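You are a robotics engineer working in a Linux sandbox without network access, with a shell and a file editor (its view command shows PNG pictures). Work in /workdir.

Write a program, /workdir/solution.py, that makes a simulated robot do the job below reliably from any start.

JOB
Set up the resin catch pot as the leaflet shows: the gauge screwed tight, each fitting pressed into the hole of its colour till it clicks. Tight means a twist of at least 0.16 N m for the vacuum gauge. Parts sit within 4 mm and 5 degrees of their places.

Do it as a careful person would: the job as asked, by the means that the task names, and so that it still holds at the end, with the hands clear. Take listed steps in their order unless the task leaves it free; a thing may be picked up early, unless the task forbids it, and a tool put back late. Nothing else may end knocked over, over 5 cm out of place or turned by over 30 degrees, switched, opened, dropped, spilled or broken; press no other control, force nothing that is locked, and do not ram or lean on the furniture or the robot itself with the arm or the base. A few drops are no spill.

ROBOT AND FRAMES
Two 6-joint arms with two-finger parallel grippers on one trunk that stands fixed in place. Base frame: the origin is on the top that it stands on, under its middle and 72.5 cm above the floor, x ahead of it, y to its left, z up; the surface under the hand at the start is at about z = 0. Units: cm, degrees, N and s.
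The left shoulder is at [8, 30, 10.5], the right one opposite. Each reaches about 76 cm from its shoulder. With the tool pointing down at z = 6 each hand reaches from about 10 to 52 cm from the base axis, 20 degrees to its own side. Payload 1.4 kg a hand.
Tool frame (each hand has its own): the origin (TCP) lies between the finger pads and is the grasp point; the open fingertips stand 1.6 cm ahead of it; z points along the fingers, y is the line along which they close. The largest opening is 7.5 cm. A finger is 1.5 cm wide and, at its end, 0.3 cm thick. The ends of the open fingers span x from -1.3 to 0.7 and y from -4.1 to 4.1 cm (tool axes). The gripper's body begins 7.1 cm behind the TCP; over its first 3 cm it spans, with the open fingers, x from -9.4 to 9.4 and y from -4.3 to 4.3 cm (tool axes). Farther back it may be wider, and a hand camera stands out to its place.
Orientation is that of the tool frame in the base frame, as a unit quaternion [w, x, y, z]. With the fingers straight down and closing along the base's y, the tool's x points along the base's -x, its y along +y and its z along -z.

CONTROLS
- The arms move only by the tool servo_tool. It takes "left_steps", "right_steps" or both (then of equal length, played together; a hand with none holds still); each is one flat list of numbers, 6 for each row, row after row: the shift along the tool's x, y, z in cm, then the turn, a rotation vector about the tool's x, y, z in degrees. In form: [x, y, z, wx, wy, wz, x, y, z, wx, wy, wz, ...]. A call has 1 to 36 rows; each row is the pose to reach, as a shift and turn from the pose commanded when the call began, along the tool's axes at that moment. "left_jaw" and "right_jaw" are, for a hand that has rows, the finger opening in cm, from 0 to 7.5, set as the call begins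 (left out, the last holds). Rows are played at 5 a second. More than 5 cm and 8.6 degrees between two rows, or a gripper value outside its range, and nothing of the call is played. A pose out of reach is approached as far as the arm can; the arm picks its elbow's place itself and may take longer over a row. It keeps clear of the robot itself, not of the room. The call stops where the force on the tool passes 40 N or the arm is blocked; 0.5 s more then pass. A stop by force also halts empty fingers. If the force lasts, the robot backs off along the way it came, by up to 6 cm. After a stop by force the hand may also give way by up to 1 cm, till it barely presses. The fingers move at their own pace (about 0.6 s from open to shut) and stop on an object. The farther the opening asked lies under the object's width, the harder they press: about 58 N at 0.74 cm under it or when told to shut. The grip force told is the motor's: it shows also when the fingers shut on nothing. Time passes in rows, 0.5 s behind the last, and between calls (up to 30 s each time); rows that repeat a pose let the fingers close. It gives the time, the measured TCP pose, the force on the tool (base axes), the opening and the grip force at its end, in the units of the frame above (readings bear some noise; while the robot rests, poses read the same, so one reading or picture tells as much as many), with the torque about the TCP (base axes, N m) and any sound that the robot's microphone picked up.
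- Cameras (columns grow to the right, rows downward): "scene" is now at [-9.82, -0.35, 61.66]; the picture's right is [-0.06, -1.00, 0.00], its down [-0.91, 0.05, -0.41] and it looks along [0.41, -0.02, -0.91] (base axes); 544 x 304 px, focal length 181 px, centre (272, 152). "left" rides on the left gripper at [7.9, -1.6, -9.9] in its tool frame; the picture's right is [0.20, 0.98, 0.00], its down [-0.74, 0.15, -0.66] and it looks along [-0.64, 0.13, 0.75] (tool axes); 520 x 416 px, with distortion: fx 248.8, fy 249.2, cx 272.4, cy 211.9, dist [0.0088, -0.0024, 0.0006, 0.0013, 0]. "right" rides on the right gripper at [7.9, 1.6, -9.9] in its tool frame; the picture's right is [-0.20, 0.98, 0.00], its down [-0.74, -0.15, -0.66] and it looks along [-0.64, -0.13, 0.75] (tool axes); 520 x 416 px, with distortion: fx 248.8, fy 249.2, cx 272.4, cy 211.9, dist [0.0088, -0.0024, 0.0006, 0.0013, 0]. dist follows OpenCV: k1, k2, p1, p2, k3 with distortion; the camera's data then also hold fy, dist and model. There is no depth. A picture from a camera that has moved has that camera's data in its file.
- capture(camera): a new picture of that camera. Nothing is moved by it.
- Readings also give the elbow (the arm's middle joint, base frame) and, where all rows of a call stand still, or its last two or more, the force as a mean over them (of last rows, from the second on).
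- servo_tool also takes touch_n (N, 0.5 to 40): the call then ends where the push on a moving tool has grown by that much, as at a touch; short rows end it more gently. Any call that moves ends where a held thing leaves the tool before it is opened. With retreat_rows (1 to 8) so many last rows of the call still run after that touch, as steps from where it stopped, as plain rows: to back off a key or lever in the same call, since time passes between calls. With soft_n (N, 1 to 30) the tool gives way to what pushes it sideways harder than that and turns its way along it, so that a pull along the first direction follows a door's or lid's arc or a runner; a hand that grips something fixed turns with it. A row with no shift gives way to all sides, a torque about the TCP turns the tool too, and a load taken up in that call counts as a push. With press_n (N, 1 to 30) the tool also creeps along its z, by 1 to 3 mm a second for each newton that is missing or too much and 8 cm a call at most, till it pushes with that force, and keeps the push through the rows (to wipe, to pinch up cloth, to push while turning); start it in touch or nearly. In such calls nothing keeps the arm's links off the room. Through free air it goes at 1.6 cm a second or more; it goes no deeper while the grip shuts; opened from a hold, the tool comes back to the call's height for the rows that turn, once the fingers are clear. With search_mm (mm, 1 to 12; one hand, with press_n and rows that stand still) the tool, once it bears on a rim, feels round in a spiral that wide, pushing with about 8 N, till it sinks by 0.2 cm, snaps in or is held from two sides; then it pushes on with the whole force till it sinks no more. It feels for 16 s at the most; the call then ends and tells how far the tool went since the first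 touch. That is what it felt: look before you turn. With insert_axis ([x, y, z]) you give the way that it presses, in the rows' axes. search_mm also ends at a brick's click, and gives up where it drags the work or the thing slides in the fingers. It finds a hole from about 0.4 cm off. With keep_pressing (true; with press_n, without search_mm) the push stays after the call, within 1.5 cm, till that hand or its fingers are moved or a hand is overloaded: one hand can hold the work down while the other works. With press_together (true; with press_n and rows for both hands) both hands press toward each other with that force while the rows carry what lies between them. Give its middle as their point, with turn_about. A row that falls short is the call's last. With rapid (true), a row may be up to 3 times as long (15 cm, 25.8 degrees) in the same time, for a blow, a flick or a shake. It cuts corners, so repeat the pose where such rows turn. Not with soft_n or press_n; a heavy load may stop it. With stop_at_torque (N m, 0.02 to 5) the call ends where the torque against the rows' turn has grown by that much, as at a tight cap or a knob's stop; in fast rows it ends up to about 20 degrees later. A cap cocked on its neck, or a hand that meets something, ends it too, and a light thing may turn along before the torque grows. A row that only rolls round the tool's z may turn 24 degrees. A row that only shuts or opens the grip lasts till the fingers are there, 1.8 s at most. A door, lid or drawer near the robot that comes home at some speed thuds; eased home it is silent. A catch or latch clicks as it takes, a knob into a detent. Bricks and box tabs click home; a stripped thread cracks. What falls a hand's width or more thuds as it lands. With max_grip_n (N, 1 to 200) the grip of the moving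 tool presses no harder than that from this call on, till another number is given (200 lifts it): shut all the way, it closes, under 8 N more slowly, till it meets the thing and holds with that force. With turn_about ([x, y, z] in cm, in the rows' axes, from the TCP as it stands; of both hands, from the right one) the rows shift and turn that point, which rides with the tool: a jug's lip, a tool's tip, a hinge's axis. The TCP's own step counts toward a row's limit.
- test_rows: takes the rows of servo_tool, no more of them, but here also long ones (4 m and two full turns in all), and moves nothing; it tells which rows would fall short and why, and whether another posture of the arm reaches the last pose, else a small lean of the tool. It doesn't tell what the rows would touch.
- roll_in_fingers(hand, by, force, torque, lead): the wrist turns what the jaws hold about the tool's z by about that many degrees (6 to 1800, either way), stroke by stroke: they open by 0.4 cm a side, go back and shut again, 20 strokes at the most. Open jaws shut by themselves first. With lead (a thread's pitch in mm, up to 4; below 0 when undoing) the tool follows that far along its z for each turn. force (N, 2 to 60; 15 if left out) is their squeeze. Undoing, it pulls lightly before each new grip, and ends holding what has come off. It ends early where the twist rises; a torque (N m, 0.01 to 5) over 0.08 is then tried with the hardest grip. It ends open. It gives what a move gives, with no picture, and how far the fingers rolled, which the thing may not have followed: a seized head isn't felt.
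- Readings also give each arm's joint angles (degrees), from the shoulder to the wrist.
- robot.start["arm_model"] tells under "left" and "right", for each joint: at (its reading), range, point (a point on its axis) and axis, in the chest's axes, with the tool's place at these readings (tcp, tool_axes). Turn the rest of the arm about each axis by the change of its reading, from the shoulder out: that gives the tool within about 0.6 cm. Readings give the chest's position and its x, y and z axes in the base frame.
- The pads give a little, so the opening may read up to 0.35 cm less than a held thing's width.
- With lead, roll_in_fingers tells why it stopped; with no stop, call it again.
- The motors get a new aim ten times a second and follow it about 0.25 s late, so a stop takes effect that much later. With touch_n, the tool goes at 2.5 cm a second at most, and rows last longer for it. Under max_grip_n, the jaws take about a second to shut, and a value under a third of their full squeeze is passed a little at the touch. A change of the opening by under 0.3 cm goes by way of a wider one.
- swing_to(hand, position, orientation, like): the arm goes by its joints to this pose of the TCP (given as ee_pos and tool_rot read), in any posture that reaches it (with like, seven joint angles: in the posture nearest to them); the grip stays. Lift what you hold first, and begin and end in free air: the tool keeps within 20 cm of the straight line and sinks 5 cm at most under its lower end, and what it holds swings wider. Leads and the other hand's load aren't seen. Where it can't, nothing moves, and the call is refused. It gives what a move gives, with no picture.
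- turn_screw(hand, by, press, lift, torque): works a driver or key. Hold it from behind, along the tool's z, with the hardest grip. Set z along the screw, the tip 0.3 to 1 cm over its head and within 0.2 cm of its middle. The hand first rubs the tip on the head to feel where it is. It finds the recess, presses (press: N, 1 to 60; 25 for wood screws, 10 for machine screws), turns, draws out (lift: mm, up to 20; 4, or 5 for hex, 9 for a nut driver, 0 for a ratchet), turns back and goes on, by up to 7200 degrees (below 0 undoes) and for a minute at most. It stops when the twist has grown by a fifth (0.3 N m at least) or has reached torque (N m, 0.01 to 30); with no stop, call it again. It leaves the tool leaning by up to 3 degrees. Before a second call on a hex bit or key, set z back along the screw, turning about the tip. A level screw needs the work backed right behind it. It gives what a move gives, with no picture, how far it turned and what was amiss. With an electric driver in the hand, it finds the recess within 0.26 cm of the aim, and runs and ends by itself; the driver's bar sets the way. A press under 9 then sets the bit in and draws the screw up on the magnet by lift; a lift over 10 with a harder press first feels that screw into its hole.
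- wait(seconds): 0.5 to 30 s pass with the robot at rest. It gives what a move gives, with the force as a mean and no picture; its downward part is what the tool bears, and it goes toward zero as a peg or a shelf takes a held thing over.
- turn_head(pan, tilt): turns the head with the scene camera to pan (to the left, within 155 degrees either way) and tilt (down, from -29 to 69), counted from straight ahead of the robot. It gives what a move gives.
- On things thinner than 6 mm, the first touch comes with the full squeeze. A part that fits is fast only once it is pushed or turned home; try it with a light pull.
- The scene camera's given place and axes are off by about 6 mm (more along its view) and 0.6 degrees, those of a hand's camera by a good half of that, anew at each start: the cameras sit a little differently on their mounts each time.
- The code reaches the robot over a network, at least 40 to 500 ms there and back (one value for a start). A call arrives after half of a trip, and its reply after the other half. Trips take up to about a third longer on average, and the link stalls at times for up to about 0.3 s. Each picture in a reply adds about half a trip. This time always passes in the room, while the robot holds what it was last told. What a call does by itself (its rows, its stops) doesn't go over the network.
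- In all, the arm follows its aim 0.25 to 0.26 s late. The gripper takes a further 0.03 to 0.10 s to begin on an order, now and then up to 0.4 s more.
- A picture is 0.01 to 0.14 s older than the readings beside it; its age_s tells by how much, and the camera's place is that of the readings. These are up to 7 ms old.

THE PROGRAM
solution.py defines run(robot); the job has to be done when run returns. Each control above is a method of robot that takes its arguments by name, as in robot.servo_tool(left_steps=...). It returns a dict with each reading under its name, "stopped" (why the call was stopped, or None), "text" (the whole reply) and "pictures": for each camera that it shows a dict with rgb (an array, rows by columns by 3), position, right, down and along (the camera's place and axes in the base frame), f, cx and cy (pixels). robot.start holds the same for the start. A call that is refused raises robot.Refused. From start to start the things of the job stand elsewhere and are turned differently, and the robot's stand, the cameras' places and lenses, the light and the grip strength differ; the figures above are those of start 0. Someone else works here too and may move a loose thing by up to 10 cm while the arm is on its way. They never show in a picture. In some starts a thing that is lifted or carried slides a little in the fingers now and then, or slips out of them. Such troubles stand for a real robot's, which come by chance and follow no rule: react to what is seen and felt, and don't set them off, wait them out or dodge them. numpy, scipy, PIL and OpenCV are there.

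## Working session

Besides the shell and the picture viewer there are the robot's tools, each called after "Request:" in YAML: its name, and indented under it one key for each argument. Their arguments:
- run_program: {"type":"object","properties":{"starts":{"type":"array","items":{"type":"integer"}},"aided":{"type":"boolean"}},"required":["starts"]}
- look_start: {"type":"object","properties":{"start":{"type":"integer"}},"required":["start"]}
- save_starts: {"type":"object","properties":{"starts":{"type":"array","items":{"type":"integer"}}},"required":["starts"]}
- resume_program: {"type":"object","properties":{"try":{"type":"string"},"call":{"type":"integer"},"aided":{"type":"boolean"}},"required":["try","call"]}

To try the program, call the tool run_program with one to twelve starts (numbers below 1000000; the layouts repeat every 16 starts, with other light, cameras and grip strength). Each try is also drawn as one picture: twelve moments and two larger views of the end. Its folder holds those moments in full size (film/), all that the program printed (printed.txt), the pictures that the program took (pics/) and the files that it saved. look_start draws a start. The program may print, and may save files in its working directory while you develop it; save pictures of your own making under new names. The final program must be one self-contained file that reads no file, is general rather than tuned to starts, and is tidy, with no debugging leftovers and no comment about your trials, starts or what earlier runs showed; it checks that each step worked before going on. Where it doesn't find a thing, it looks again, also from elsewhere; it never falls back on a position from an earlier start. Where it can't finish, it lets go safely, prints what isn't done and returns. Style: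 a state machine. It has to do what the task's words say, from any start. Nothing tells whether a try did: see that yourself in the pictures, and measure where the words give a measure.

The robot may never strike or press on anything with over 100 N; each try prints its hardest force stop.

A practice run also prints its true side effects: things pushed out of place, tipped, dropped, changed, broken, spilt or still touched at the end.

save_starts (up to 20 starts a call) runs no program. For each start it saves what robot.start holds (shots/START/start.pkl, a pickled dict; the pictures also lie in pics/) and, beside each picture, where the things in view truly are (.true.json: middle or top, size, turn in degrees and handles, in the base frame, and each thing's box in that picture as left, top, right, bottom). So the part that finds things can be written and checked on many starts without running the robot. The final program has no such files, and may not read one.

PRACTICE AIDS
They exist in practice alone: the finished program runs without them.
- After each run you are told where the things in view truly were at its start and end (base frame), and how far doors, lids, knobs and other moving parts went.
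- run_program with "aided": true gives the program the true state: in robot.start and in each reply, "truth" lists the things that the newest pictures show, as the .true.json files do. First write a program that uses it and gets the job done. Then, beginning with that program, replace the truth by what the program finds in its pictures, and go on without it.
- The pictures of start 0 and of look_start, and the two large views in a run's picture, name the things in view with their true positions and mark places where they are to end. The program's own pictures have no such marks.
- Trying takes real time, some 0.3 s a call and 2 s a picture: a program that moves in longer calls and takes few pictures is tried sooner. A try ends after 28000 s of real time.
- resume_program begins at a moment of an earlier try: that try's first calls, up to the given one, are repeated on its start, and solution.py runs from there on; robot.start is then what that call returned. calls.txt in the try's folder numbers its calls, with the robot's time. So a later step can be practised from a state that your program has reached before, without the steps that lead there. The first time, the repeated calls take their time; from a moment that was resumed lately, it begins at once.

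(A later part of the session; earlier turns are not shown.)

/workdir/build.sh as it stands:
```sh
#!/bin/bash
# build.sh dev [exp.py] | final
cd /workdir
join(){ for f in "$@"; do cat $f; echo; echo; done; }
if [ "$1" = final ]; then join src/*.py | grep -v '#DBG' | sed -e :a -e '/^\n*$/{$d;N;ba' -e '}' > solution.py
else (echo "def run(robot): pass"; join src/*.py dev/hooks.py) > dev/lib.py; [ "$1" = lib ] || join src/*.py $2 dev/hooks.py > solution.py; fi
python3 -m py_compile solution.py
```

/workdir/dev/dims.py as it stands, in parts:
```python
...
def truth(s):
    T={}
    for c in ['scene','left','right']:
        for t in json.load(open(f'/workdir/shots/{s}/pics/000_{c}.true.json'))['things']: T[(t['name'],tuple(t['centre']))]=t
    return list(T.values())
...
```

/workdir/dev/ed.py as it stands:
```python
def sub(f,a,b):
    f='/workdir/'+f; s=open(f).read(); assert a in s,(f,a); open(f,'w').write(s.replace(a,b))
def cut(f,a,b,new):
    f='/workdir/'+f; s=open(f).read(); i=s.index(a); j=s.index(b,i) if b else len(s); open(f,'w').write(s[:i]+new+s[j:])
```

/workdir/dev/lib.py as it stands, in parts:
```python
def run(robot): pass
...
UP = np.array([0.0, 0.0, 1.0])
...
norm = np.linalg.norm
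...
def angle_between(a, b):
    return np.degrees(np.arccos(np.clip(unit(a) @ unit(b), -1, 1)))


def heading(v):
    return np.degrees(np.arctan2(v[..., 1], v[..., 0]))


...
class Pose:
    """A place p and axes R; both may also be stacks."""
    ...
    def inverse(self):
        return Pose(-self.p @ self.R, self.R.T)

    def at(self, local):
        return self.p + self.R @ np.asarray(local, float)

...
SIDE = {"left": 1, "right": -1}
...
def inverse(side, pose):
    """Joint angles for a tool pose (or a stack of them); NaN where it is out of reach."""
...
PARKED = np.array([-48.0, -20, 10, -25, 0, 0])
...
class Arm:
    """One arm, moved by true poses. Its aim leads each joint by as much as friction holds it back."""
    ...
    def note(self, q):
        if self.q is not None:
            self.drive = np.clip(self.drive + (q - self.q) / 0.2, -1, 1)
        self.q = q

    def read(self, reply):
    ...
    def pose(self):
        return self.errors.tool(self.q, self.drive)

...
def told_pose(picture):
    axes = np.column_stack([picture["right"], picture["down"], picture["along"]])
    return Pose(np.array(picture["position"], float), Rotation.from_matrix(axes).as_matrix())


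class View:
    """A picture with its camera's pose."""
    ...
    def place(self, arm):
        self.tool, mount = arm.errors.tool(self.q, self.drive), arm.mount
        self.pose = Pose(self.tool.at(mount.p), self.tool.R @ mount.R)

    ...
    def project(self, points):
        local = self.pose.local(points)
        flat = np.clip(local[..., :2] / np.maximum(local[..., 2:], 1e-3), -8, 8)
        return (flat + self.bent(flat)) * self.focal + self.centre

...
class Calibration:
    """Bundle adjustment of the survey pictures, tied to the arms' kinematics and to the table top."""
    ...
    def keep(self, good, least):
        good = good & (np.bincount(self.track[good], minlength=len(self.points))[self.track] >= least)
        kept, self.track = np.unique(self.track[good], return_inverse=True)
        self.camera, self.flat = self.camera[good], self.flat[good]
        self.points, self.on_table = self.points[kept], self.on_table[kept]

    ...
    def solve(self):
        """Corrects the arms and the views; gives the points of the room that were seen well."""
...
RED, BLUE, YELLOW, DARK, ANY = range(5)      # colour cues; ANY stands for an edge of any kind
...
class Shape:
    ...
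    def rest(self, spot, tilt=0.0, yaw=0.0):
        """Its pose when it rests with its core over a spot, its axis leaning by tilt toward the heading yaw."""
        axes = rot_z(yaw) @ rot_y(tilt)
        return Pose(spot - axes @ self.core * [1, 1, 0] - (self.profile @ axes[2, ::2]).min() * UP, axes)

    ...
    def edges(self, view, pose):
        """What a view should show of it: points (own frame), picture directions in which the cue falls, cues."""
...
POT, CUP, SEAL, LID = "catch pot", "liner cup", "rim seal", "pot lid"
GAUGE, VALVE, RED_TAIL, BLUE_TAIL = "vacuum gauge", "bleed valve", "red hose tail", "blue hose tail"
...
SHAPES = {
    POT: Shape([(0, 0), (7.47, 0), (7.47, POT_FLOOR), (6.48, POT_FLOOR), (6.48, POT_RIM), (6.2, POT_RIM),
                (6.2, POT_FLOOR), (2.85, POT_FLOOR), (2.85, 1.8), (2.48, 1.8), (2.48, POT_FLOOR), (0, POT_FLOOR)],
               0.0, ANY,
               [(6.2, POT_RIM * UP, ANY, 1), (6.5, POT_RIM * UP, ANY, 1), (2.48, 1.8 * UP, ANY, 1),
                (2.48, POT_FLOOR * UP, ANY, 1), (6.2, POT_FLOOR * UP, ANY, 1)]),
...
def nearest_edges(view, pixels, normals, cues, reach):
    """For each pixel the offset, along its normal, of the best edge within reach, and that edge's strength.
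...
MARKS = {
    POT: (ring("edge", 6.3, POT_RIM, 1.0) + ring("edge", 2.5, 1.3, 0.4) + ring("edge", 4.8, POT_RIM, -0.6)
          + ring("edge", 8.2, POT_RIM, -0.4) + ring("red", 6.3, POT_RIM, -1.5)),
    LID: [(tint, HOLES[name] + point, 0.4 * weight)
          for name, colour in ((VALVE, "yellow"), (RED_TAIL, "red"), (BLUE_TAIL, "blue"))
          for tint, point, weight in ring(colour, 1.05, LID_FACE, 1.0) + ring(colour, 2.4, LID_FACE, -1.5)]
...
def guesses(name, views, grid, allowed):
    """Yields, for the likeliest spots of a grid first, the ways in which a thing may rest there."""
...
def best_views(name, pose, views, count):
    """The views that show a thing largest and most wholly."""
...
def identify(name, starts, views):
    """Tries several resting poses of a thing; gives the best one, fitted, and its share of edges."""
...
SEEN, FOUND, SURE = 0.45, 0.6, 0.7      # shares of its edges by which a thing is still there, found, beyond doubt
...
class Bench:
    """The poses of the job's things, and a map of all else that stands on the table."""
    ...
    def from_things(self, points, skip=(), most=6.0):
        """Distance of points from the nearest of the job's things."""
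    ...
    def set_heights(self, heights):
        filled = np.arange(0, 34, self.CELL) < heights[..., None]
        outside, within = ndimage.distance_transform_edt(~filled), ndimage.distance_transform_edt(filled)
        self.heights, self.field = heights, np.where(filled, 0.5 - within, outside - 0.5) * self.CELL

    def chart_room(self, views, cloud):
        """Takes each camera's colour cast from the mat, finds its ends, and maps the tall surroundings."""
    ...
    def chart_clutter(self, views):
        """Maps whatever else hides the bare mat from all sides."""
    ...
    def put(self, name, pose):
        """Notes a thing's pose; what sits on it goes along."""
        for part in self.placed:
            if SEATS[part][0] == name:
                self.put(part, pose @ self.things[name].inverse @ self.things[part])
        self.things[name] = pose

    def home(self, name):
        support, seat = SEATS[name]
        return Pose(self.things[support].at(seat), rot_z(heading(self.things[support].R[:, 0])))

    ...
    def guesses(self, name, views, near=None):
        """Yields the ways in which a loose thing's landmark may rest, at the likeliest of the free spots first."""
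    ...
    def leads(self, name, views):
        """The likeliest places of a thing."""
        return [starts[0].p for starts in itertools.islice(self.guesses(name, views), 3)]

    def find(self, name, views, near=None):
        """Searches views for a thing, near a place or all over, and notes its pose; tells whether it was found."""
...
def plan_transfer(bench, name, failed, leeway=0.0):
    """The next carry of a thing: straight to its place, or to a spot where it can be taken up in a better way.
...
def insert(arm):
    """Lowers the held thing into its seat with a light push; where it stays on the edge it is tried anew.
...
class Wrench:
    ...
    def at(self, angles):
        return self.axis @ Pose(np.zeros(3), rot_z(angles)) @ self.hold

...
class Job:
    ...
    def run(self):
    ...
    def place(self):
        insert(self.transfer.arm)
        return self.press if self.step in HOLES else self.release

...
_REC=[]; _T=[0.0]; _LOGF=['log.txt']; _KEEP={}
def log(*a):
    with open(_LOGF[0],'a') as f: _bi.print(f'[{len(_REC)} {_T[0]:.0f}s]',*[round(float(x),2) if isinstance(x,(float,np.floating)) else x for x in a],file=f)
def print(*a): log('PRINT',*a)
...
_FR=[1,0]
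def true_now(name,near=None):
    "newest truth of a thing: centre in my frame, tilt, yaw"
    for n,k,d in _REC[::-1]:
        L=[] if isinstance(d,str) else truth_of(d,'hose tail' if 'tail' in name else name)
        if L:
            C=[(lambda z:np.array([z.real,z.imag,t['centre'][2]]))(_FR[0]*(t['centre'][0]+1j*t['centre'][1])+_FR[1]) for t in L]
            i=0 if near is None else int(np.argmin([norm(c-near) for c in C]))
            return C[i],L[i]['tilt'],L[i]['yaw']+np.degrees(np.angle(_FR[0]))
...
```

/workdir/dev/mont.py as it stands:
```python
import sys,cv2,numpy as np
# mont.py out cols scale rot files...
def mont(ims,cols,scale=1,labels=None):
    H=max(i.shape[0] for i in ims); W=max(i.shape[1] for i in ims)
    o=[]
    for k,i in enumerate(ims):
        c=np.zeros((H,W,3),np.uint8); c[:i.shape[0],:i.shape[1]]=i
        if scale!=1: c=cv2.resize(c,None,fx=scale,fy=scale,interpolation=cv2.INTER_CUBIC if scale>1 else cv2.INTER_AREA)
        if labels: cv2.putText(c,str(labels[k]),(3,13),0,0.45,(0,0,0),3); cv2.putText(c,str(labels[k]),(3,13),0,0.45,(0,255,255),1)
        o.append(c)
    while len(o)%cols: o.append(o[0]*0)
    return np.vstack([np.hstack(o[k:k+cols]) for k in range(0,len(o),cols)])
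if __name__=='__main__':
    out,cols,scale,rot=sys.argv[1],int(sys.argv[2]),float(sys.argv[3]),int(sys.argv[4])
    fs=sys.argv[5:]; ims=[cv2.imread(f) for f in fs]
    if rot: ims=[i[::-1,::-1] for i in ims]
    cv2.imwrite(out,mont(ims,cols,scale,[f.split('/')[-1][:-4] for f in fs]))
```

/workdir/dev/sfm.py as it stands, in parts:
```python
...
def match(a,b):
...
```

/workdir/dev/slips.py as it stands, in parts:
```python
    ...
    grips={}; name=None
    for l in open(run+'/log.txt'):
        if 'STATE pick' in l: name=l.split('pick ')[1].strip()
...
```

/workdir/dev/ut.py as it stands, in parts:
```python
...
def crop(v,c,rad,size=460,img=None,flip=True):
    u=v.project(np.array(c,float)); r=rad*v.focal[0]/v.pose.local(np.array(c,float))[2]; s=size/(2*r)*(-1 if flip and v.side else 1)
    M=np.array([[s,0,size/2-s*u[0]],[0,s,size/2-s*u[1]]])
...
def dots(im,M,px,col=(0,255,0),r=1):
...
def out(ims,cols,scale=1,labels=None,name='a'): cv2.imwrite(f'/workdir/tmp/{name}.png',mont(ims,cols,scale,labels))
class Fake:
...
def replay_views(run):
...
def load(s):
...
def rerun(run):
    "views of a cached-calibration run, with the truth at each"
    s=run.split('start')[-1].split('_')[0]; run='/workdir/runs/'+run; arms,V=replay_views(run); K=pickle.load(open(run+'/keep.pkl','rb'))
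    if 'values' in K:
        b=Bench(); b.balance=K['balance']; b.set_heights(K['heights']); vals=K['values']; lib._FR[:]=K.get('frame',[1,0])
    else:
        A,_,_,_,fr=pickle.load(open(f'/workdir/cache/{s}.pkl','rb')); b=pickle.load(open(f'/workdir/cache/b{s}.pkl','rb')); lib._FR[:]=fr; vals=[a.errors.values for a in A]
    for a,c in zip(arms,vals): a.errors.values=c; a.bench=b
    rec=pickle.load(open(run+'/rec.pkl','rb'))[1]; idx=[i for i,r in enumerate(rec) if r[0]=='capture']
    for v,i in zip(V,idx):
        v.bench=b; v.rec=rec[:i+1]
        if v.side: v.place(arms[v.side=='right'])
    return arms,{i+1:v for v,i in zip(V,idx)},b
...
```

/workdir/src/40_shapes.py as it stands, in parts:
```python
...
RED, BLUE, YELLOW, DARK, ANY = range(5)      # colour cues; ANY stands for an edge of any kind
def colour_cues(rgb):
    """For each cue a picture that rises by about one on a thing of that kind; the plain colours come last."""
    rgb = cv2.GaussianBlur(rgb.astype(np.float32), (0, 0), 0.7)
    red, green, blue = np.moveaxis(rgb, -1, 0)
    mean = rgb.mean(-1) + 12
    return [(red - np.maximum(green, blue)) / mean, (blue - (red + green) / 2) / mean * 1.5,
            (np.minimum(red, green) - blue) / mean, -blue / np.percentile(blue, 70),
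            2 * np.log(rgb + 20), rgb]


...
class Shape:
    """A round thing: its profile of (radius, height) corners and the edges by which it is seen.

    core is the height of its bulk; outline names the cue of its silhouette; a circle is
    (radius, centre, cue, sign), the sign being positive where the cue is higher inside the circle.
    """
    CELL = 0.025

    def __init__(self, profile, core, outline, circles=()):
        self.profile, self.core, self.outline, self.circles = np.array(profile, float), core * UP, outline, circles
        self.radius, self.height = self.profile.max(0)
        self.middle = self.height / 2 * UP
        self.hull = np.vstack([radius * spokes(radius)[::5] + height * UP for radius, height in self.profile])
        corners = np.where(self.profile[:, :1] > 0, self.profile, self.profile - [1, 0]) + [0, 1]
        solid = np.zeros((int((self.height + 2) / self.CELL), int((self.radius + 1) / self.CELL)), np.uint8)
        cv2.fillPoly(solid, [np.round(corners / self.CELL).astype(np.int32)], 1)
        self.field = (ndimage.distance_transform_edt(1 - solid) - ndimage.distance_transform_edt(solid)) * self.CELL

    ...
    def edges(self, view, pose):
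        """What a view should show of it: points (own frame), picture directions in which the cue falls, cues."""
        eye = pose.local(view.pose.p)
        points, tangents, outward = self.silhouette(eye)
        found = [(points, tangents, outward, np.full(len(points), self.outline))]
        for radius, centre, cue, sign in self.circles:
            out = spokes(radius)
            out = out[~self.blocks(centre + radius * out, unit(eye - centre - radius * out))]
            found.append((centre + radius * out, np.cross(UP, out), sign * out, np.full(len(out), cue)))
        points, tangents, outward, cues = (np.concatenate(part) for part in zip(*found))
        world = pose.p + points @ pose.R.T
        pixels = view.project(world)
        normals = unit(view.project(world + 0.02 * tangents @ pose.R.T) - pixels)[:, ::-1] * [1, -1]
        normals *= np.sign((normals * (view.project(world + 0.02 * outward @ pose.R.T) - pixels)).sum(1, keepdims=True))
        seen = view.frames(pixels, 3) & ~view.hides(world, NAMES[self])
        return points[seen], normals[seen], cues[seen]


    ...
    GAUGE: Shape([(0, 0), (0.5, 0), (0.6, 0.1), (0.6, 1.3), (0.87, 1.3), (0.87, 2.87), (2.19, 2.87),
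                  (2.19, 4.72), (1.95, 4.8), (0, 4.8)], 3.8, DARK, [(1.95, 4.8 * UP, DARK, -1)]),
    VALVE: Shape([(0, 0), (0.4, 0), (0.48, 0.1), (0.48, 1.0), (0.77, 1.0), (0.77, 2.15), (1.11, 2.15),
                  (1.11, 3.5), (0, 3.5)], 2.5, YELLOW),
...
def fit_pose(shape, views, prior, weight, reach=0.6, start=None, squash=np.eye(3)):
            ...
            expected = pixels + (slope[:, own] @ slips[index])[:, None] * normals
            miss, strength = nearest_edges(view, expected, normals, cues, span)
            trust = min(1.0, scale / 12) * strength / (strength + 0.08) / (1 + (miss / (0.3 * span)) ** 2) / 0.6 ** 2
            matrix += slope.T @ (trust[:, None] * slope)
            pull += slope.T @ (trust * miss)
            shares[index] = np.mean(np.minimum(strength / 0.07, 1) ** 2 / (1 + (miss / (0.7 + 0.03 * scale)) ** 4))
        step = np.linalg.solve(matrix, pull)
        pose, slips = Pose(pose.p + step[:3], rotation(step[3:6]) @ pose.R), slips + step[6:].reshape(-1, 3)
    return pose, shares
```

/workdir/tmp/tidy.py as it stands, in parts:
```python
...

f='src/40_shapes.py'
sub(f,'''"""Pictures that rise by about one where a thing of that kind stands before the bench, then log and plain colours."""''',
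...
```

View /workdir/tmp/a.png

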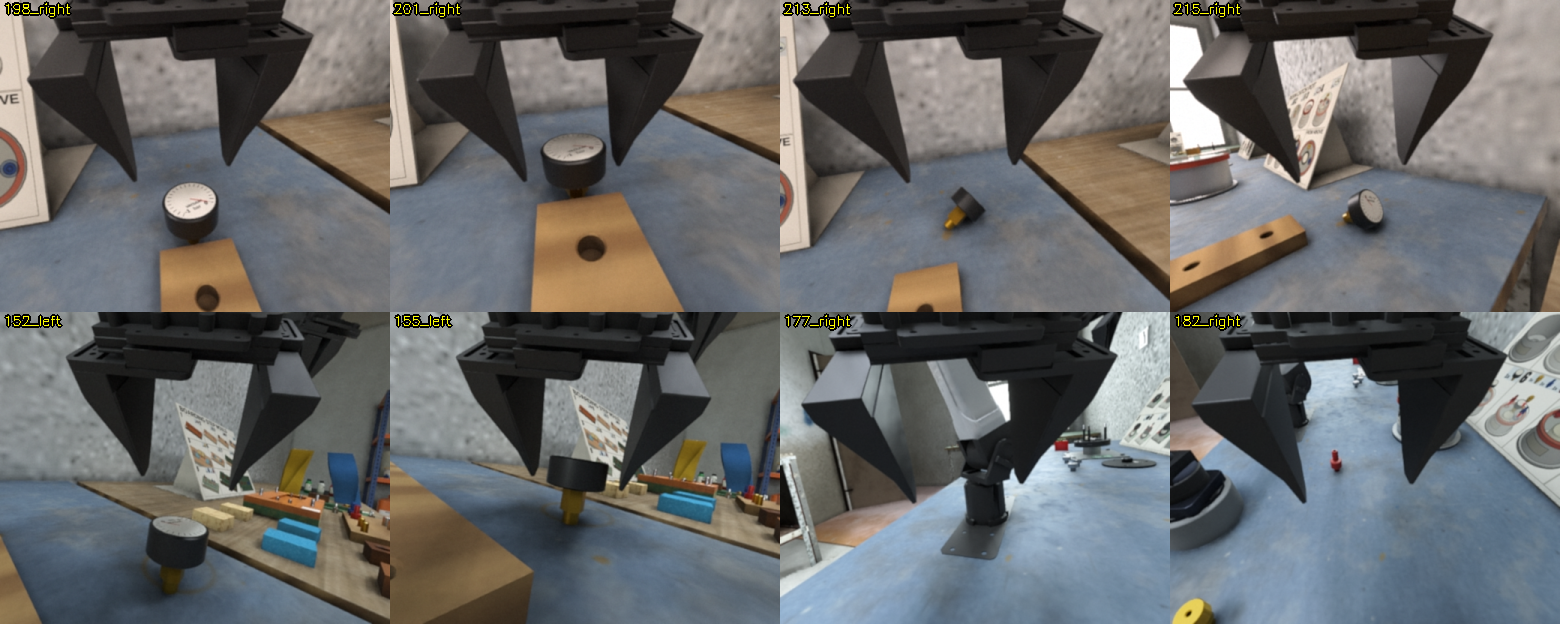

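```bash
cd /workdir && ./build.sh lib && cat >> dev/ut.py <<'E'
def from_pics(run):
    "survey of an unlogged run, rebuilt from its saved pictures; gives bench and views by number"
    def pic(f): return dict(json.load(open(f[:-4]+'.json')),rgb=cv2.imread(f)[...,::-1])
    D=f'/workdir/runs/{run}/pics/'; start=pickle.load(open(glob.glob('/workdir/runs/*_start'+run.split('start')[-1]+'/rec.pkl')[0],'rb'))[0]
    b=Bench(); arms={s:Arm(Fake(start),s,b) for s in SIDE}; V={}; head=None
    for f in sorted(glob.glob(D+'*.png'))[3:]:
        n,c=f[len(D):-4].split('_'); p=pic(f)
        if c=='scene':
            for a in arms.values(): a.q=PARKED*a.mirror
            v=View(p,b); v.pose=head or v.pose
        else:
            a=arms[c]; a.note(inverse(c,told_pose(p)@a.told_mount.inverse)); a.width=7.5 if head else .3; v=View(p,b,a)
        V[int(n)]=v
        if c=='scene' and not head:
            views=list(V.values()); L=lib.log; lib.log=lambda *a:0
            b.chart_room(views,Calibration(views,list(arms.values())).solve()); head=v.pose
            [b.find(n,views) for n in MARKS]; b.chart_clutter(views); lib.log=L
    return b,V
E
cat > dev/t8.py <<'E'
from ut import *
b,V=from_pics(sys.argv[1]); pickle.dump((b,V),open(f'/workdir/tmp/p{sys.argv[1]}.pkl','wb'))
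print({n:p.p for n,p in b.things.items()})
E
cd dev; export OMP_NUM_THREADS=1 OPENBLAS_NUM_THREADS=1; (python3 t8.py 022_start116 & python3 t8.py 022_start119; wait)
cat > t9.py <<'E'
from ut import *
b,V=pickle.load(open('/workdir/tmp/p022_start116.pkl','rb'))
for n in (CUP,SEAL,LID): b.put(n,b.home(n)); b.placed.add(n)
views=[V[211],V[213],V[215]]
print(b.leads(GAUGE,views[:1])); print(b.leads(GAUGE,views))
print(b.find(GAUGE,views,np.array([53.,-27,0])))
E
python3 t9.py
```

```text
{'catch pot': array([38.42, 21.41,  0.07]), 'pot lid': array([41.37, -3.21, -0.04]), 'rim seal': array([20.57, -3.81, -0.02]), 'liner cup': array([33.38, 33.9 ,  0.05]), 'vacuum gauge': array([ 25.8 , -28.22,  -0.02]), 'bleed valve': array([  7.88, -12.21,  -0.02]), 'red hose tail': array([18.51,  9.33, -0.03]), 'blue hose tail': array([ 46.71, -16.9 ,  -0.01])}
{'catch pot': array([37.12, 14.69,  0.06]), 'pot lid': array([43.94, -8.  , -0.04]), 'rim seal': array([23.53, -8.54, -0.02]), 'liner cup': array([21.86,  5.93,  0.  ]), 'vacuum gauge': array([ 48.41, -23.91,  -0.01]), 'bleed valve': array([ 17.59, -28.66,  -0.  ]), 'red hose tail': array([ 29.54, -33.38,  -0.03]), 'blue hose tail': array([ 13.3 , -23.03,  -0.01])}
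[array([ 5.2, 21.6,  0. ]), array([12.55, 42.25,  0.  ]), array([ 51.75, -28.1 ,   0.  ])]
[array([ 5.2, 21.6,  0. ]), array([12.55, 42.25,  0.  ]), array([ 50.7 , -29.15,   0.  ])]
identify vacuum gauge [ 52.97 -28.01   1.68] [ 0.29 -0.82  0.5 ] [0.52 0.59 0.64] [0.31 0.32 0.58]
identify vacuum gauge [ 52.97 -28.01   1.68] [ 0.29 -0.82  0.5 ] [0.52 0.59 0.64] [0.3  0.32 0.58]
identify vacuum gauge [ 42.58 -29.19   2.24] [-0. -0.  1.] [0.13 0.02 0.05] [0.12 0.13 0.13]
False
```

```bash
cd /workdir/dev && cat >> t9.py <<'E'
sh=SHAPES[GAUGE]; pose,s=identify(GAUGE,[sh.rest(np.array([53.3,-29,0]),60,-70)],views)
def show2(v,sh,pose,size=480):
    im,M=crop(v,pose.at(sh.middle),1.2*np.hypot(sh.radius,sh.height/2),size)
    p,n,c=sh.edges(v,pose); px=v.project(pose.p+p@pose.R.T); m,st=nearest_edges(v,px,n,c,2.)
    dots(im,M,px,r=1); dots(im,M,(px+m[:,None]*n)[st>.07],(0,0,255),1.3); return im
out([show2(V[i],sh,pose) for i in (213,215,211)],3)
E
export OMP_NUM_THREADS=1 OPENBLAS_NUM_THREADS=1; python3 t9.py | tail -1
```

```text
identify vacuum gauge [ 52.96 -27.96   1.66] [ 0.29 -0.82  0.5 ] [0.63 0.54 0.59] [0.57]
```

View /workdir/tmp/a.png

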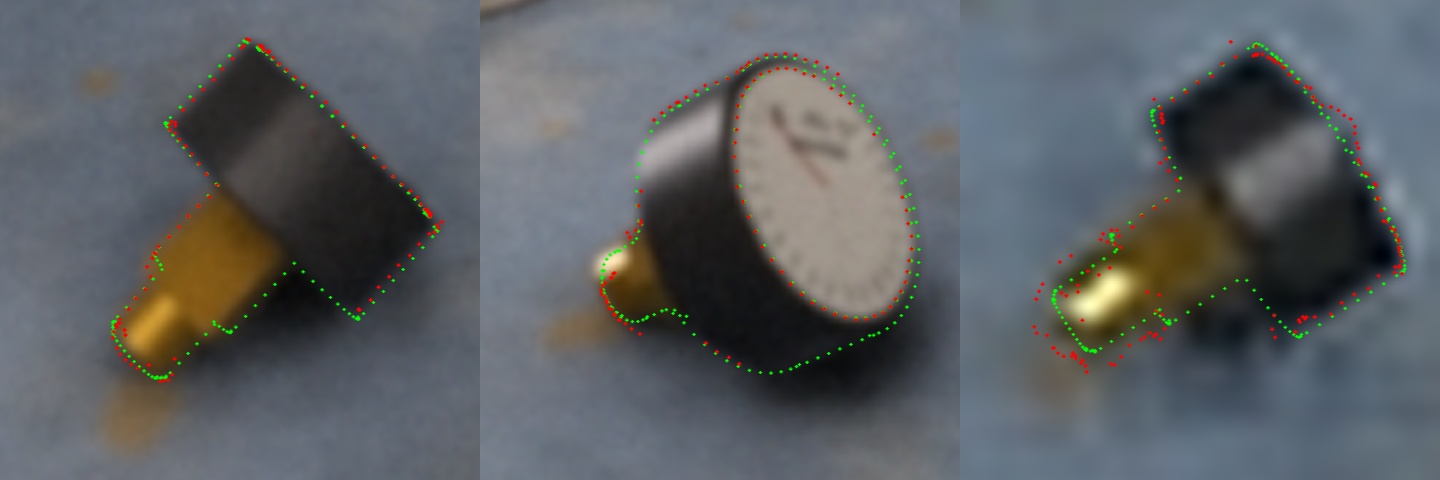

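```bash
cd /workdir/dev && cat > t10.py <<'E'
from ut import *
import collections
R=collections.defaultdict(list)
for run in sorted(glob.glob('/workdir/runs/01[6-9]_*')+glob.glob('/workdir/runs/02[0-9]_*')):
    try: start,rec=pickle.load(open(run+'/rec.pkl','rb')); K=pickle.load(open(run+'/keep.pkl','rb')); lib._FR[:]=K['frame']
    except Exception: continue
    for l in open(run+'/log.txt'):
        m=re.match(r'\[(\d+) \d+s\] identify ([a-z ]+) \[(.*?)\] \[(.*?)\] \[(.*?)\]',l)
        if m:
            lib._REC[:]=rec[:int(m[1])]; c,ax,sh=[np.array(m[i].split(),float) for i in (3,4,5)]; t=true_now(m[2],c)
            if t is None: continue
            ok=norm(t[0]-c)<.8 and abs(t[1]-angle_between(ax,UP))<12
            R[m[2],'true' if ok else 'near' if norm(t[0]-c)<3 else 'false'].append((round(float(np.nanmean(sh)),2),run[15:].replace('_start','/')+':'+m[1]))
        m=re.match(r'\[(\d+) \d+s\] sight ([a-z ]+) \[.*?\] \[.*?\] \[(.*?)\] \| true-mine \[(.*?)\]',l)
        if m:
            sh,d=[np.array(m[i].split(),float) for i in (3,4)]
            if not np.isnan(sh[0]): R[m[2],'s-true' if norm(d)<.8 else 's-false'].append((float(sh[0]),run[15:].replace('_start','/')+':'+m[1]))
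for k in sorted(R):
    L=sorted(x for x in R[k] if x[0]==x[0]); print(k,len(L),' '.join('%s(%s)'%x for x in (L[:5] if 'true' in k[1] else L[::-1][:4])))
E
python3 t10.py 2>/dev/null
```

```text
('bleed valve', 's-false') 6 0.04(20/14:256) 0.01(21/29:346) 0.01(21/29:346) 0.01(20/14:256)
('bleed valve', 's-true') 101 0.55(19/2:490) 0.55(19/2:806) 0.59(19/12:302) 0.6(19/1:446) 0.62(19/1:520)
('bleed valve', 'true') 26 0.8(21/29:355) 0.84(19/12:324) 0.85(23/119:52) 0.86(19/12:52) 0.86(19/13:52)
('blue hose tail', 's-true') 74 0.48(19/12:400) 0.62(19/1:634) 0.63(19/10:388) 0.63(19/7:335) 0.66(19/10:444)
('blue hose tail', 'true') 22 0.83(20/3:52) 0.84(19/13:52) 0.86(21/29:52) 0.87(19/2:52) 0.87(21/24:52)
('catch pot', 'false') 11 0.36(21/29:52) 0.33(21/29:52) 0.33(21/29:52) 0.31(21/29:52)
('catch pot', 's-true') 171 0.54(19/12:64) 0.54(23/116:65) 0.55(20/15:77) 0.61(21/27:89) 0.63(21/27:116)
('catch pot', 'true') 21 0.64(19/12:52) 0.67(21/29:52) 0.69(23/116:52) 0.71(20/3:52) 0.72(21/27:52)
('liner cup', 'false') 1 0.56(21/24:52)
('liner cup', 's-false') 6 0.27(19/1:10) 0.27(19/1:10) 0.26(18/1:10) 0.26(18/1:10)
('liner cup', 's-true') 78 0.8(19/12:76) 0.81(18/7:31) 0.83(21/25:55) 0.85(17/7:78) 0.85(19/13:75)
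('liner cup', 'true') 24 0.77(17/1:52) 0.78(19/2:52) 0.78(20/14:52) 0.81(18/1:19) 0.82(20/6:52)
('pot lid', 'false') 2 0.23(19/7:456) 0.21(19/7:456)
('pot lid', 's-false') 13 0.17(20/3:100) 0.17(19/1:431) 0.16(20/3:100) 0.15(19/7:435)
('pot lid', 's-true') 605 0.11(19/1:431) 0.13(19/1:431) 0.14(19/1:486) 0.29(18/7:369) 0.3(18/1:343)
('pot lid', 'true') 46 0.65(19/7:456) 0.74(17/1:178) 0.75(17/1:140) 0.78(19/2:801) 0.81(20/4:119)
('red hose tail', 'false') 4 0.15(19/7:396) 0.04(19/7:419) 0.01(19/7:419) 0.01(19/7:373)
('red hose tail', 'near') 10 0.5(19/7:415) 0.5(19/7:415) 0.49(19/7:392) 0.49(19/7:392)
('red hose tail', 's-false') 2 0.0(21/16:390) 0.0(21/16:390)
('red hose tail', 's-true') 126 0.32(19/2:792) 0.34(19/2:792) 0.41(19/7:383) 0.42(19/7:383) 0.43(19/7:360)
('red hose tail', 'true') 31 0.76(19/2:52) 0.77(19/7:423) 0.77(19/7:463) 0.78(19/7:400) 0.83(19/7:377)
('rim seal', 's-false') 2 0.02(21/16:79) 0.02(21/16:79)
('rim seal', 's-true') 134 0.11(17/1:115) 0.11(17/1:115) 0.13(17/7:175) 0.14(17/1:153) 0.15(17/1:153)
('rim seal', 'true') 28 0.78(20/6:52) 0.84(17/1:52) 0.84(19/10:99) 0.84(19/12:52) 0.84(21/16:52)
('vacuum gauge', 'false') 35 0.43(21/29:86) 0.42(21/29:72) 0.39(19/13:52) 0.35(21/29:76)
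('vacuum gauge', 'near') 3 0.62(19/13:52) 0.6(21/29:52) 0.6(21/29:52)
('vacuum gauge', 's-false') 2 0.03(21/25:130) 0.02(21/25:130)
('vacuum gauge', 's-true') 188 0.43(19/13:130) 0.44(19/13:130) 0.45(19/13:127) 0.57(20/14:135) 0.58(19/13:142)
('vacuum gauge', 'true') 31 0.6(21/25:52) 0.6(21/25:52) 0.65(23/116:52) 0.65(23/116:52) 0.69(19/10:190)
```

```bash
cd /workdir/dev && cat > t11.py <<'E'
from ut import *
b,V=pickle.load(open('/workdir/tmp/p022_start119.pkl','rb'))
print('pot yaw',heading(b.things[POT].R[:,0])-90)
for n in (CUP,SEAL,LID): b.put(n,b.home(n)); b.placed.add(n)
views=[V[169]]
for a,c in ((171,173),(177,179),(182,184),(188,190)):
    views+=[V[a],V[c]]; t=V[a].tool; spot=t.p-t.R[:,2]*t.p[2]/t.R[2,2]; print('spot',spot)
    print(b.find(GAUGE,views,spot))
try: plan_transfer(b,GAUGE,[])
except Setback as e: print(e)
out([V[i].rgb[::-1,::-1,::-1] for i in (171,173,188,190)],4,.7)
E
export OMP_NUM_THREADS=1 OPENBLAS_NUM_THREADS=1; python3 t11.py
```

```text
pot yaw -100.99999999999999
spot [ 23.61 -29.49   0.  ]
identify vacuum gauge [ 25.01 -29.77   1.65] [-0.62 -0.61  0.5 ] [0.53 0.61 0.55] [0.33 0.39 0.56]
identify vacuum gauge [ 12.17 -37.03   2.33] [-0.  0.  1.] [0.37 0.23] [0.35 0.36 0.36]
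identify vacuum gauge [ 24.25 -33.22   1.74] [ 0.69 -0.53  0.5 ] [0.28 0.13 0.05] [0.19 0.2  0.23]
False
spot [ 5.58 22.28  0.  ]
identify vacuum gauge [ 8.51 20.09  2.14] [-0.67  0.74  0.  ] [0.32 0.37 0.09] [0.25 0.26 0.29]
identify vacuum gauge [ 8.51 20.09  2.14] [-0.67  0.74  0.  ] [0.32 0.37 0.09] [0.24 0.26 0.29]
identify vacuum gauge [ 8.53 21.94  1.66] [-0.31  0.81  0.5 ] [0.33 0.31 0.37] [0.24 0.3  0.33]
False
spot [21.73 -5.1   0.  ]
identify vacuum gauge [ 21.36 -15.92   2.11] [ 0.37 -0.93 -0.  ] [0.38 0.13 0.09] [0.14 0.17 0.2 ]
False
spot [22.09 15.43  0.  ]
identify vacuum gauge [35.69 15.84  1.79] [-0.83  0.25  0.5 ] [0.01 0.45 0.5 ] [0.18 0.19 0.21]
False
plan vacuum gauge left lean 47.5 bite 0.0 cost 6.979959785408822 (array([31.,  0.,  0.]), array([0., 0., 1.]))
```

View /workdir/tmp/a.png

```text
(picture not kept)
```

```bash
cd /workdir
cat > dev/t12.py <<'E'
from ut import *
b,V=pickle.load(open('/workdir/tmp/p022_start119.pkl','rb'))
for n in (CUP,SEAL,LID): b.put(n,b.home(n)); b.placed.add(n)
sh=SHAPES[GAUGE]; pose,s=identify(GAUGE,[sh.rest(np.array([24.2,-30.6,0]),60,-135)],[V[171],V[173]])
b.things[GAUGE]=pose; t=time.time()
try: plan_transfer(b,GAUGE,[])
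except Setback as e: print(e)
print(time.time()-t, b.mat_ends)
H=b.heights; im=cv2.applyColorMap(np.clip(H*40,0,255).astype(np.uint8),cv2.COLORMAP_JET)
im[b.from_things(b.grid+1.2*UP)<.2]=255
out([cv2.resize(im[::-1,::-1],None,fx=5,fy=5,interpolation=0)],1)
E
cd dev; export OMP_NUM_THREADS=1 OPENBLAS_NUM_THREADS=1; python3 t12.py
```

```text
identify vacuum gauge [ 25.01 -29.79   1.64] [-0.62 -0.61  0.5 ] [0.53 0.6 ] [0.57]
plan vacuum gauge right lean -77.5 bite 0.0 cost 9.264318786902097 (array([34.,  2.,  3.]), array([-0.85, -0.49, -0.21]))
6.079867601394653 (np.float64(-37.19999999999996), np.float64(47.40000000000023))
```

View /workdir/tmp/a.png

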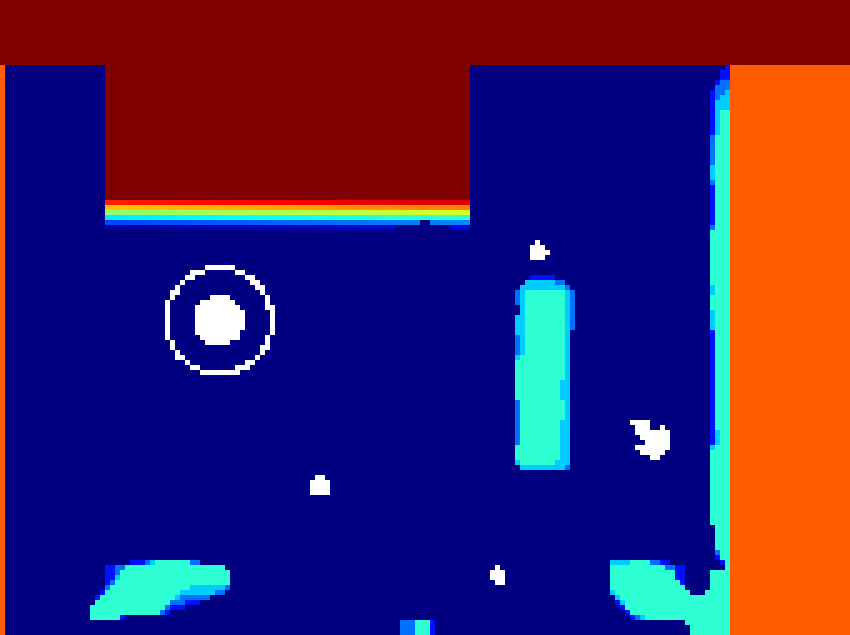

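```bash
cd /workdir
cat > dev/sv.py <<'E'
# caches calibrated views (all captures) of logged full runs -> tmp/v_RUN.pkl
from ut import *
import os
lib.log=lambda *a:0
for run in sys.argv[1:]:
    D='/workdir/runs/'+run
    if 'calibration' not in open(D+'/log.txt').read(): continue
    start,rec=pickle.load(open(D+'/rec.pkl','rb')); K=pickle.load(open(D+'/keep.pkl','rb'))
    arms,V=replay_views(D); b=arms[0].bench; n=[v.side for v in V].index(None)+1
    b.chart_room(V[:n],Calibration(V[:n],arms).solve()); b.set_heights(K['heights']); b.things={k:Pose(*p) for k,p in K['things'].items()}
    lib._FR[:]=K['frame']
    for v,i in zip(V,[i for i,r in enumerate(rec) if r[0]=='capture']):
        v.i=i+1; v.__dict__.pop('tints',0); v.__dict__.pop('cues',0); lib._REC[:]=rec[:i+1]
        v.truth={k:true_now(k) for k in (POT,GAUGE,LID,SEAL,CUP,VALVE)}
    for v in V[n:]:
        if v.side: v.place(arms[v.side=='right'])
        else: v.pose=V[n-1].pose
    pickle.dump((b,V,n),open(f'/workdir/tmp/v_{run}.pkl','wb'))
E
cd dev; export OMP_NUM_THREADS=1 OPENBLAS_NUM_THREADS=1; df -h /workdir | tail -1; (python3 sv.py $(cd ../runs; ls -d 019_* 020_*) & python3 sv.py $(cd ../runs; ls -d 021_* 023_*); wait); ls ../tmp/v_* | wc -l; du -sh ../tmp ../runs
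```

```text
/dev/vda        252G  7.5G   74G  10% /
19
2.0G	../tmp
5.1G	../runs
```

```bash
cd /workdir && cat > dev/t13.py <<'E'
# gauge candidates in surveys: true and best false share
from ut import *
lib.log=lambda *a:0
for f in sorted(glob.glob('/workdir/tmp/v_*.pkl'))[int(sys.argv[1])::2]:
    b,V,n=pickle.load(open(f,'rb')); views=V[:n]; t=V[n-1].truth[GAUGE]; b.things.pop(GAUGE,0); T=[];F=[]
    for k,starts in enumerate(itertools.islice(b.guesses(GAUGE,views),4)):
        close=best_views(GAUGE,starts[0],views,3)
        if sum(v.side is not None for v in close)>=2:
            p,s=identify(GAUGE,starts,close); d=norm(p.at(SHAPES[GAUGE].middle)-t[0])
            (T if d<.8 else F).append('%d:%.2f'%(k,s)+('(near %.1f)'%d if .8<=d<3 else ''))
    print(f[15:-4],t[1],'true',*T,' false',*F)
E
cd dev; export OMP_NUM_THREADS=1 OPENBLAS_NUM_THREADS=1; (python3 t13.py 0 & python3 t13.py 1; wait) | sort > ../tmp/g0.txt
cat > ../tmp/e.py <<'E'
import sys; sys.path.insert(0,'/workdir/dev')
from ed import *
f='src/40_shapes.py'
sub(f,'''    core is the height of its bulk; outline names the cue of its silhouette; a circle is
    (radius, centre, cue, sign), the sign being positive where the cue is higher inside the circle.
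''','''    core is the height of its bulk; outline names the cue of its silhouette, and stem that of its thin part.
    A circle is (radius, centre, cue, sign), the sign being positive where the cue is higher inside the circle.
''')
sub(f,'''outline, circles=()):
        self.profile, self.core, self.outline, self.circles = np.array(profile, float), core * UP, outline, circles
''','''outline, circles=(), stem=None):
        self.profile, self.core, self.circles = np.array(profile, float), core * UP, circles
        self.outline, self.stem = outline, outline if stem is None else stem
''')
sub(f,'''        found = [(points, tangents, outward, np.full(len(points), self.outline))]
''','''        thin = norm(points[:, :2], axis=1) < self.radius / 2
        found = [(points, tangents, outward, np.where(thin, self.stem, self.outline))]
''')
sub(f,'''[(1.95, 4.8 * UP, DARK, -1)]),''','''[(1.95, 4.8 * UP, DARK, -1)], YELLOW),''')
sub(f,'-blue / np.percentile(blue, 70),','-np.sqrt(1.5 * blue / np.percentile(blue, 70)),')
E
python3 ../tmp/e.py; cd ..; ./build.sh lib; cd dev;  (python3 t13.py 0 & python3 t13.py 1; wait) | sort > ../tmp/g1.txt; paste -d'\n' ../tmp/g0.txt ../tmp/g1.txt; python3 t9.py | tail -5; python3 t11.py
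```

```text
019_start10 180 true 0:0.90 2:0.90 3:0.91  false 1:0.20
019_start10 180 true 0:0.90 2:0.89 3:0.91  false 1:0.20
019_start12 0 true 0:0.79  false 1:0.25 2:0.16 3:0.31
019_start12 0 true 0:0.74  false 1:0.26 2:0.12 3:0.16
019_start13 61 true 0:0.77  false 1:0.39 2:0.18 3:0.39
019_start13 61 true 0:0.82  false 1:0.38 2:0.09 3:0.38
019_start2 0 true 0:0.82  false 1:0.31
019_start2 0 true 0:0.82  false 1:0.24
020_start14 0 true 0:0.78  false 1:0.21 2:0.40 3:0.39
020_start14 0 true 0:0.76  false 1:0.20 2:0.18 3:0.31
020_start15 0 true 0:0.80  false 1:0.18 3:0.17
020_start15 0 true 0:0.80  false 1:0.18 3:0.15
020_start3 0 true 0:0.80 1:0.80  false
020_start3 0 true 0:0.80 1:0.80  false
020_start4 0 true 0:0.72 2:0.72  false 1:0.20
020_start4 0 true 0:0.72 2:0.72  false 1:0.19
020_start6 0 true 0:0.79 3:0.79  false 1:0.34 2:0.27
020_start6 0 true 0:0.78 3:0.78  false 1:0.39 2:0.22
021_start16 0 true 0:0.90  false 2:0.23 3:0.34
021_start16 0 true 0:0.88  false 2:0.16 3:0.26
021_start21 0 true 0:0.83 3:0.83  false 1:0.24 2:0.18
021_start21 0 true 0:0.82 3:0.82  false 1:0.22 2:0.18
021_start24 0 true 0:0.82 3:0.82  false 1:0.36 2:0.35
021_start24 0 true 0:0.82 3:0.82  false 1:0.34 2:0.14
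021_start25 60 true 0:0.62  false 1:0.19 2:0.29 3:0.27
021_start25 60 true 0:0.63  false 1:0.17 2:0.37 3:0.37
021_start27 0 true 0:0.74 2:0.76  false 1:0.27
021_start27 0 true 0:0.75 2:0.77  false 1:0.25
021_start29 61 true 1:0.84  false 0:0.21 2:0.15 3:0.21
021_start29 61 true 1:0.86  false 0:0.23 2:0.10 3:0.23
021_start33 0 true 0:0.82 3:0.82  false
021_start33 0 true 0:0.81 3:0.81  false
021_start39 0 true 0:0.87  false 1:0.35 2:0.26
021_start39 0 true 0:0.88  false 1:0.25 2:0.20
023_start116 0 true 0:0.68 2:0.68  false 1:0.15 3:0.19
023_start116 0 true 0:0.68 2:0.68  false 1:0.17 3:0.17
023_start119 0 true 0:0.83  false 1:0.20 3:0.33
023_start119 0 true 0:0.82  false 1:0.18 3:0.21
identify vacuum gauge [ 53.01 -28.02   1.69] [ 0.29 -0.82  0.5 ] [0.58 0.59 0.67] [0.24 0.34 0.6 ]
identify vacuum gauge [ 53.01 -28.02   1.69] [ 0.29 -0.82  0.5 ] [0.58 0.59 0.67] [0.24 0.34 0.6 ]
identify vacuum gauge [ 42.59 -29.17   2.23] [-0. -0.  1.] [0.1  0.   0.02] [0.12 0.13 0.13]
False
identify vacuum gauge [ 52.98 -28.01   1.67] [ 0.29 -0.82  0.5 ] [0.65 0.59 0.59] [0.61]
pot yaw -100.99999999999999
spot [ 23.61 -29.49   0.  ]
identify vacuum gauge [ 25.   -29.78   1.65] [-0.62 -0.61  0.5 ] [0.61 0.65 0.6 ] [0.34 0.37 0.63]
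identify vacuum gauge [ 12.4  -37.15   2.31] [-0.  0.  1.] [0.34 0.19] [0.34 0.34 0.35]
identify vacuum gauge [ 24.97 -31.27   1.66] [-0.31 -0.81  0.5 ] [0.3  0.22 0.06] [0.15 0.16 0.21]
found vacuum gauge 0.6269775878810876 [ 26.47 -28.32   0.45] 
True
spot [ 5.58 22.28  0.  ]
identify vacuum gauge [ 8.2  19.52  2.36] [0.02 1.   0.  ] [0.19 0.2  0.07] [0.19 0.19 0.21]
identify vacuum gauge [ 8.2  19.52  2.36] [0.02 1.   0.  ] [0.19 0.2  0.07] [0.19 0.19 0.21]
identify vacuum gauge [ 8.57 22.15  1.69] [-0.32  0.81  0.5 ] [0.24 0.21 0.13] [0.19 0.21 0.22]
False
spot [21.73 -5.1   0.  ]
identify vacuum gauge [ 21.37 -15.94   2.1 ] [ 0.37 -0.93 -0.  ] [0.38 0.11 0.08] [0.17 0.18 0.19]
False
spot [22.09 15.43  0.  ]
identify vacuum gauge [35.84 15.83  1.73] [-0.83  0.25  0.5 ] [0.   0.41 0.46] [0.18 0.2  0.23]
False
plan vacuum gauge right lean -50.0 bite 0.8 cost 15.061067131626148 (array([31.,  0.,  0.]), array([0., 0., 1.]))
```

```bash
cd /workdir && cat > tmp/e.py <<'E'
import sys; sys.path.insert(0,'/workdir/dev')
from ed import *
f='src/40_shapes.py'
sub(f,'-np.sqrt(1.5 * blue / np.percentile(blue, 70)),','-blue / np.percentile(blue, 70),')
sub(f,'''circles=(), stem=None):''','''circles=(), stem=None, legible=1.0):''')
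sub(f,'''        self.outline, self.stem = outline, outline if stem is None else stem
''','''        self.outline, self.stem, self.legible = outline, outline if stem is None else stem, legible
''')
sub(f,'''higher inside the circle.
''','''higher inside the circle.
    legible is the share of its edges that do not merge with its own shadow.
''')
sub(f,'''(0, 4.8)], 3.8, DARK, [(1.95, 4.8 * UP, DARK, -1)], YELLOW),''','''(0, 4.8)], 3.8, DARK,
                 [(1.95, 4.8 * UP, DARK, -1), (0.87, 2.87 * UP, YELLOW, 1)], stem=YELLOW, legible=0.83),''')
sub(f,'''    return pose, shares
''','''    return pose, shares / shape.legible
''')
E
python3 tmp/e.py; ./build.sh lib; cd dev; export OMP_NUM_THREADS=1 OPENBLAS_NUM_THREADS=1; (python3 t13.py 0 & python3 t13.py 1; wait) | sort;  python3 t9.py | tail -5; python3 t11.py | head -8
```

```text
019_start10 180 true 0:1.06 2:1.06 3:1.07  false 1:0.23
019_start12 0 true 0:0.95  false 1:0.32 2:0.19 3:0.25
019_start13 61 true 0:0.87  false 1:0.47 2:0.12 3:0.47
019_start2 0 true 0:0.99  false 1:0.32
020_start14 0 true 0:0.95  false 1:0.24 2:0.26 3:0.29
020_start15 0 true 0:0.99  false 1:0.21 3:0.21
020_start3 0 true 0:0.97 1:0.97  false
020_start4 0 true 0:0.88 2:0.88  false 1:0.23
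020_start6 0 true 0:0.94 3:0.94  false 1:0.42 2:0.25
021_start16 0 true 0:1.08  false 2:0.18 3:0.41
021_start21 0 true 0:0.99 3:0.99  false 1:0.27 2:0.39
021_start24 0 true 0:0.99 3:0.99  false 1:0.43 2:0.30
021_start25 60 true 0:0.75  false 1:0.22 2:0.40 3:0.37
021_start27 0 true 0:0.90 2:0.93  false 1:0.25
021_start29 61 true 1:0.90  false 0:0.41 2:0.14 3:0.41
021_start33 0 true 0:0.99 3:1.00  false
021_start39 0 true 0:1.06  false 1:0.29 2:0.32
023_start116 0 true 0:0.83 2:0.83  false 1:0.22 3:0.23
023_start119 0 true 0:1.01  false 1:0.21 3:0.24
[array([ 5.2, 21.6,  0. ]), array([12.55, 42.25,  0.  ]), array([ 50.7 , -29.15,   0.  ])]
identify vacuum gauge [ 53.   -28.02   1.69] [ 0.29 -0.82  0.5 ] [0.73 0.76 0.77] [0.34 0.43 0.74]
found vacuum gauge 0.7458480982067596 [ 52.31 -26.06   0.49] 
True
identify vacuum gauge [ 52.99 -28.01   1.67] [ 0.29 -0.82  0.5 ] [0.78 0.73 0.76] [0.75]
pot yaw -100.99999999999999
spot [ 23.61 -29.49   0.  ]
identify vacuum gauge [ 24.99 -29.79   1.65] [-0.62 -0.61  0.5 ] [0.73 0.76 0.73] [0.48 0.54 0.74]
found vacuum gauge 0.740553324439608 [ 26.47 -28.32   0.45] 
True
spot [ 5.58 22.28  0.  ]
identify vacuum gauge [ 8.23 22.3   2.33] [-0.01 -1.    0.  ] [0.24 0.23 0.28] [0.23 0.27 0.3 ]
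identify vacuum gauge [ 8.23 22.3   2.33] [-0.01 -1.    0.  ] [0.24 0.23 0.28] [0.23 0.27 0.3 ]
```

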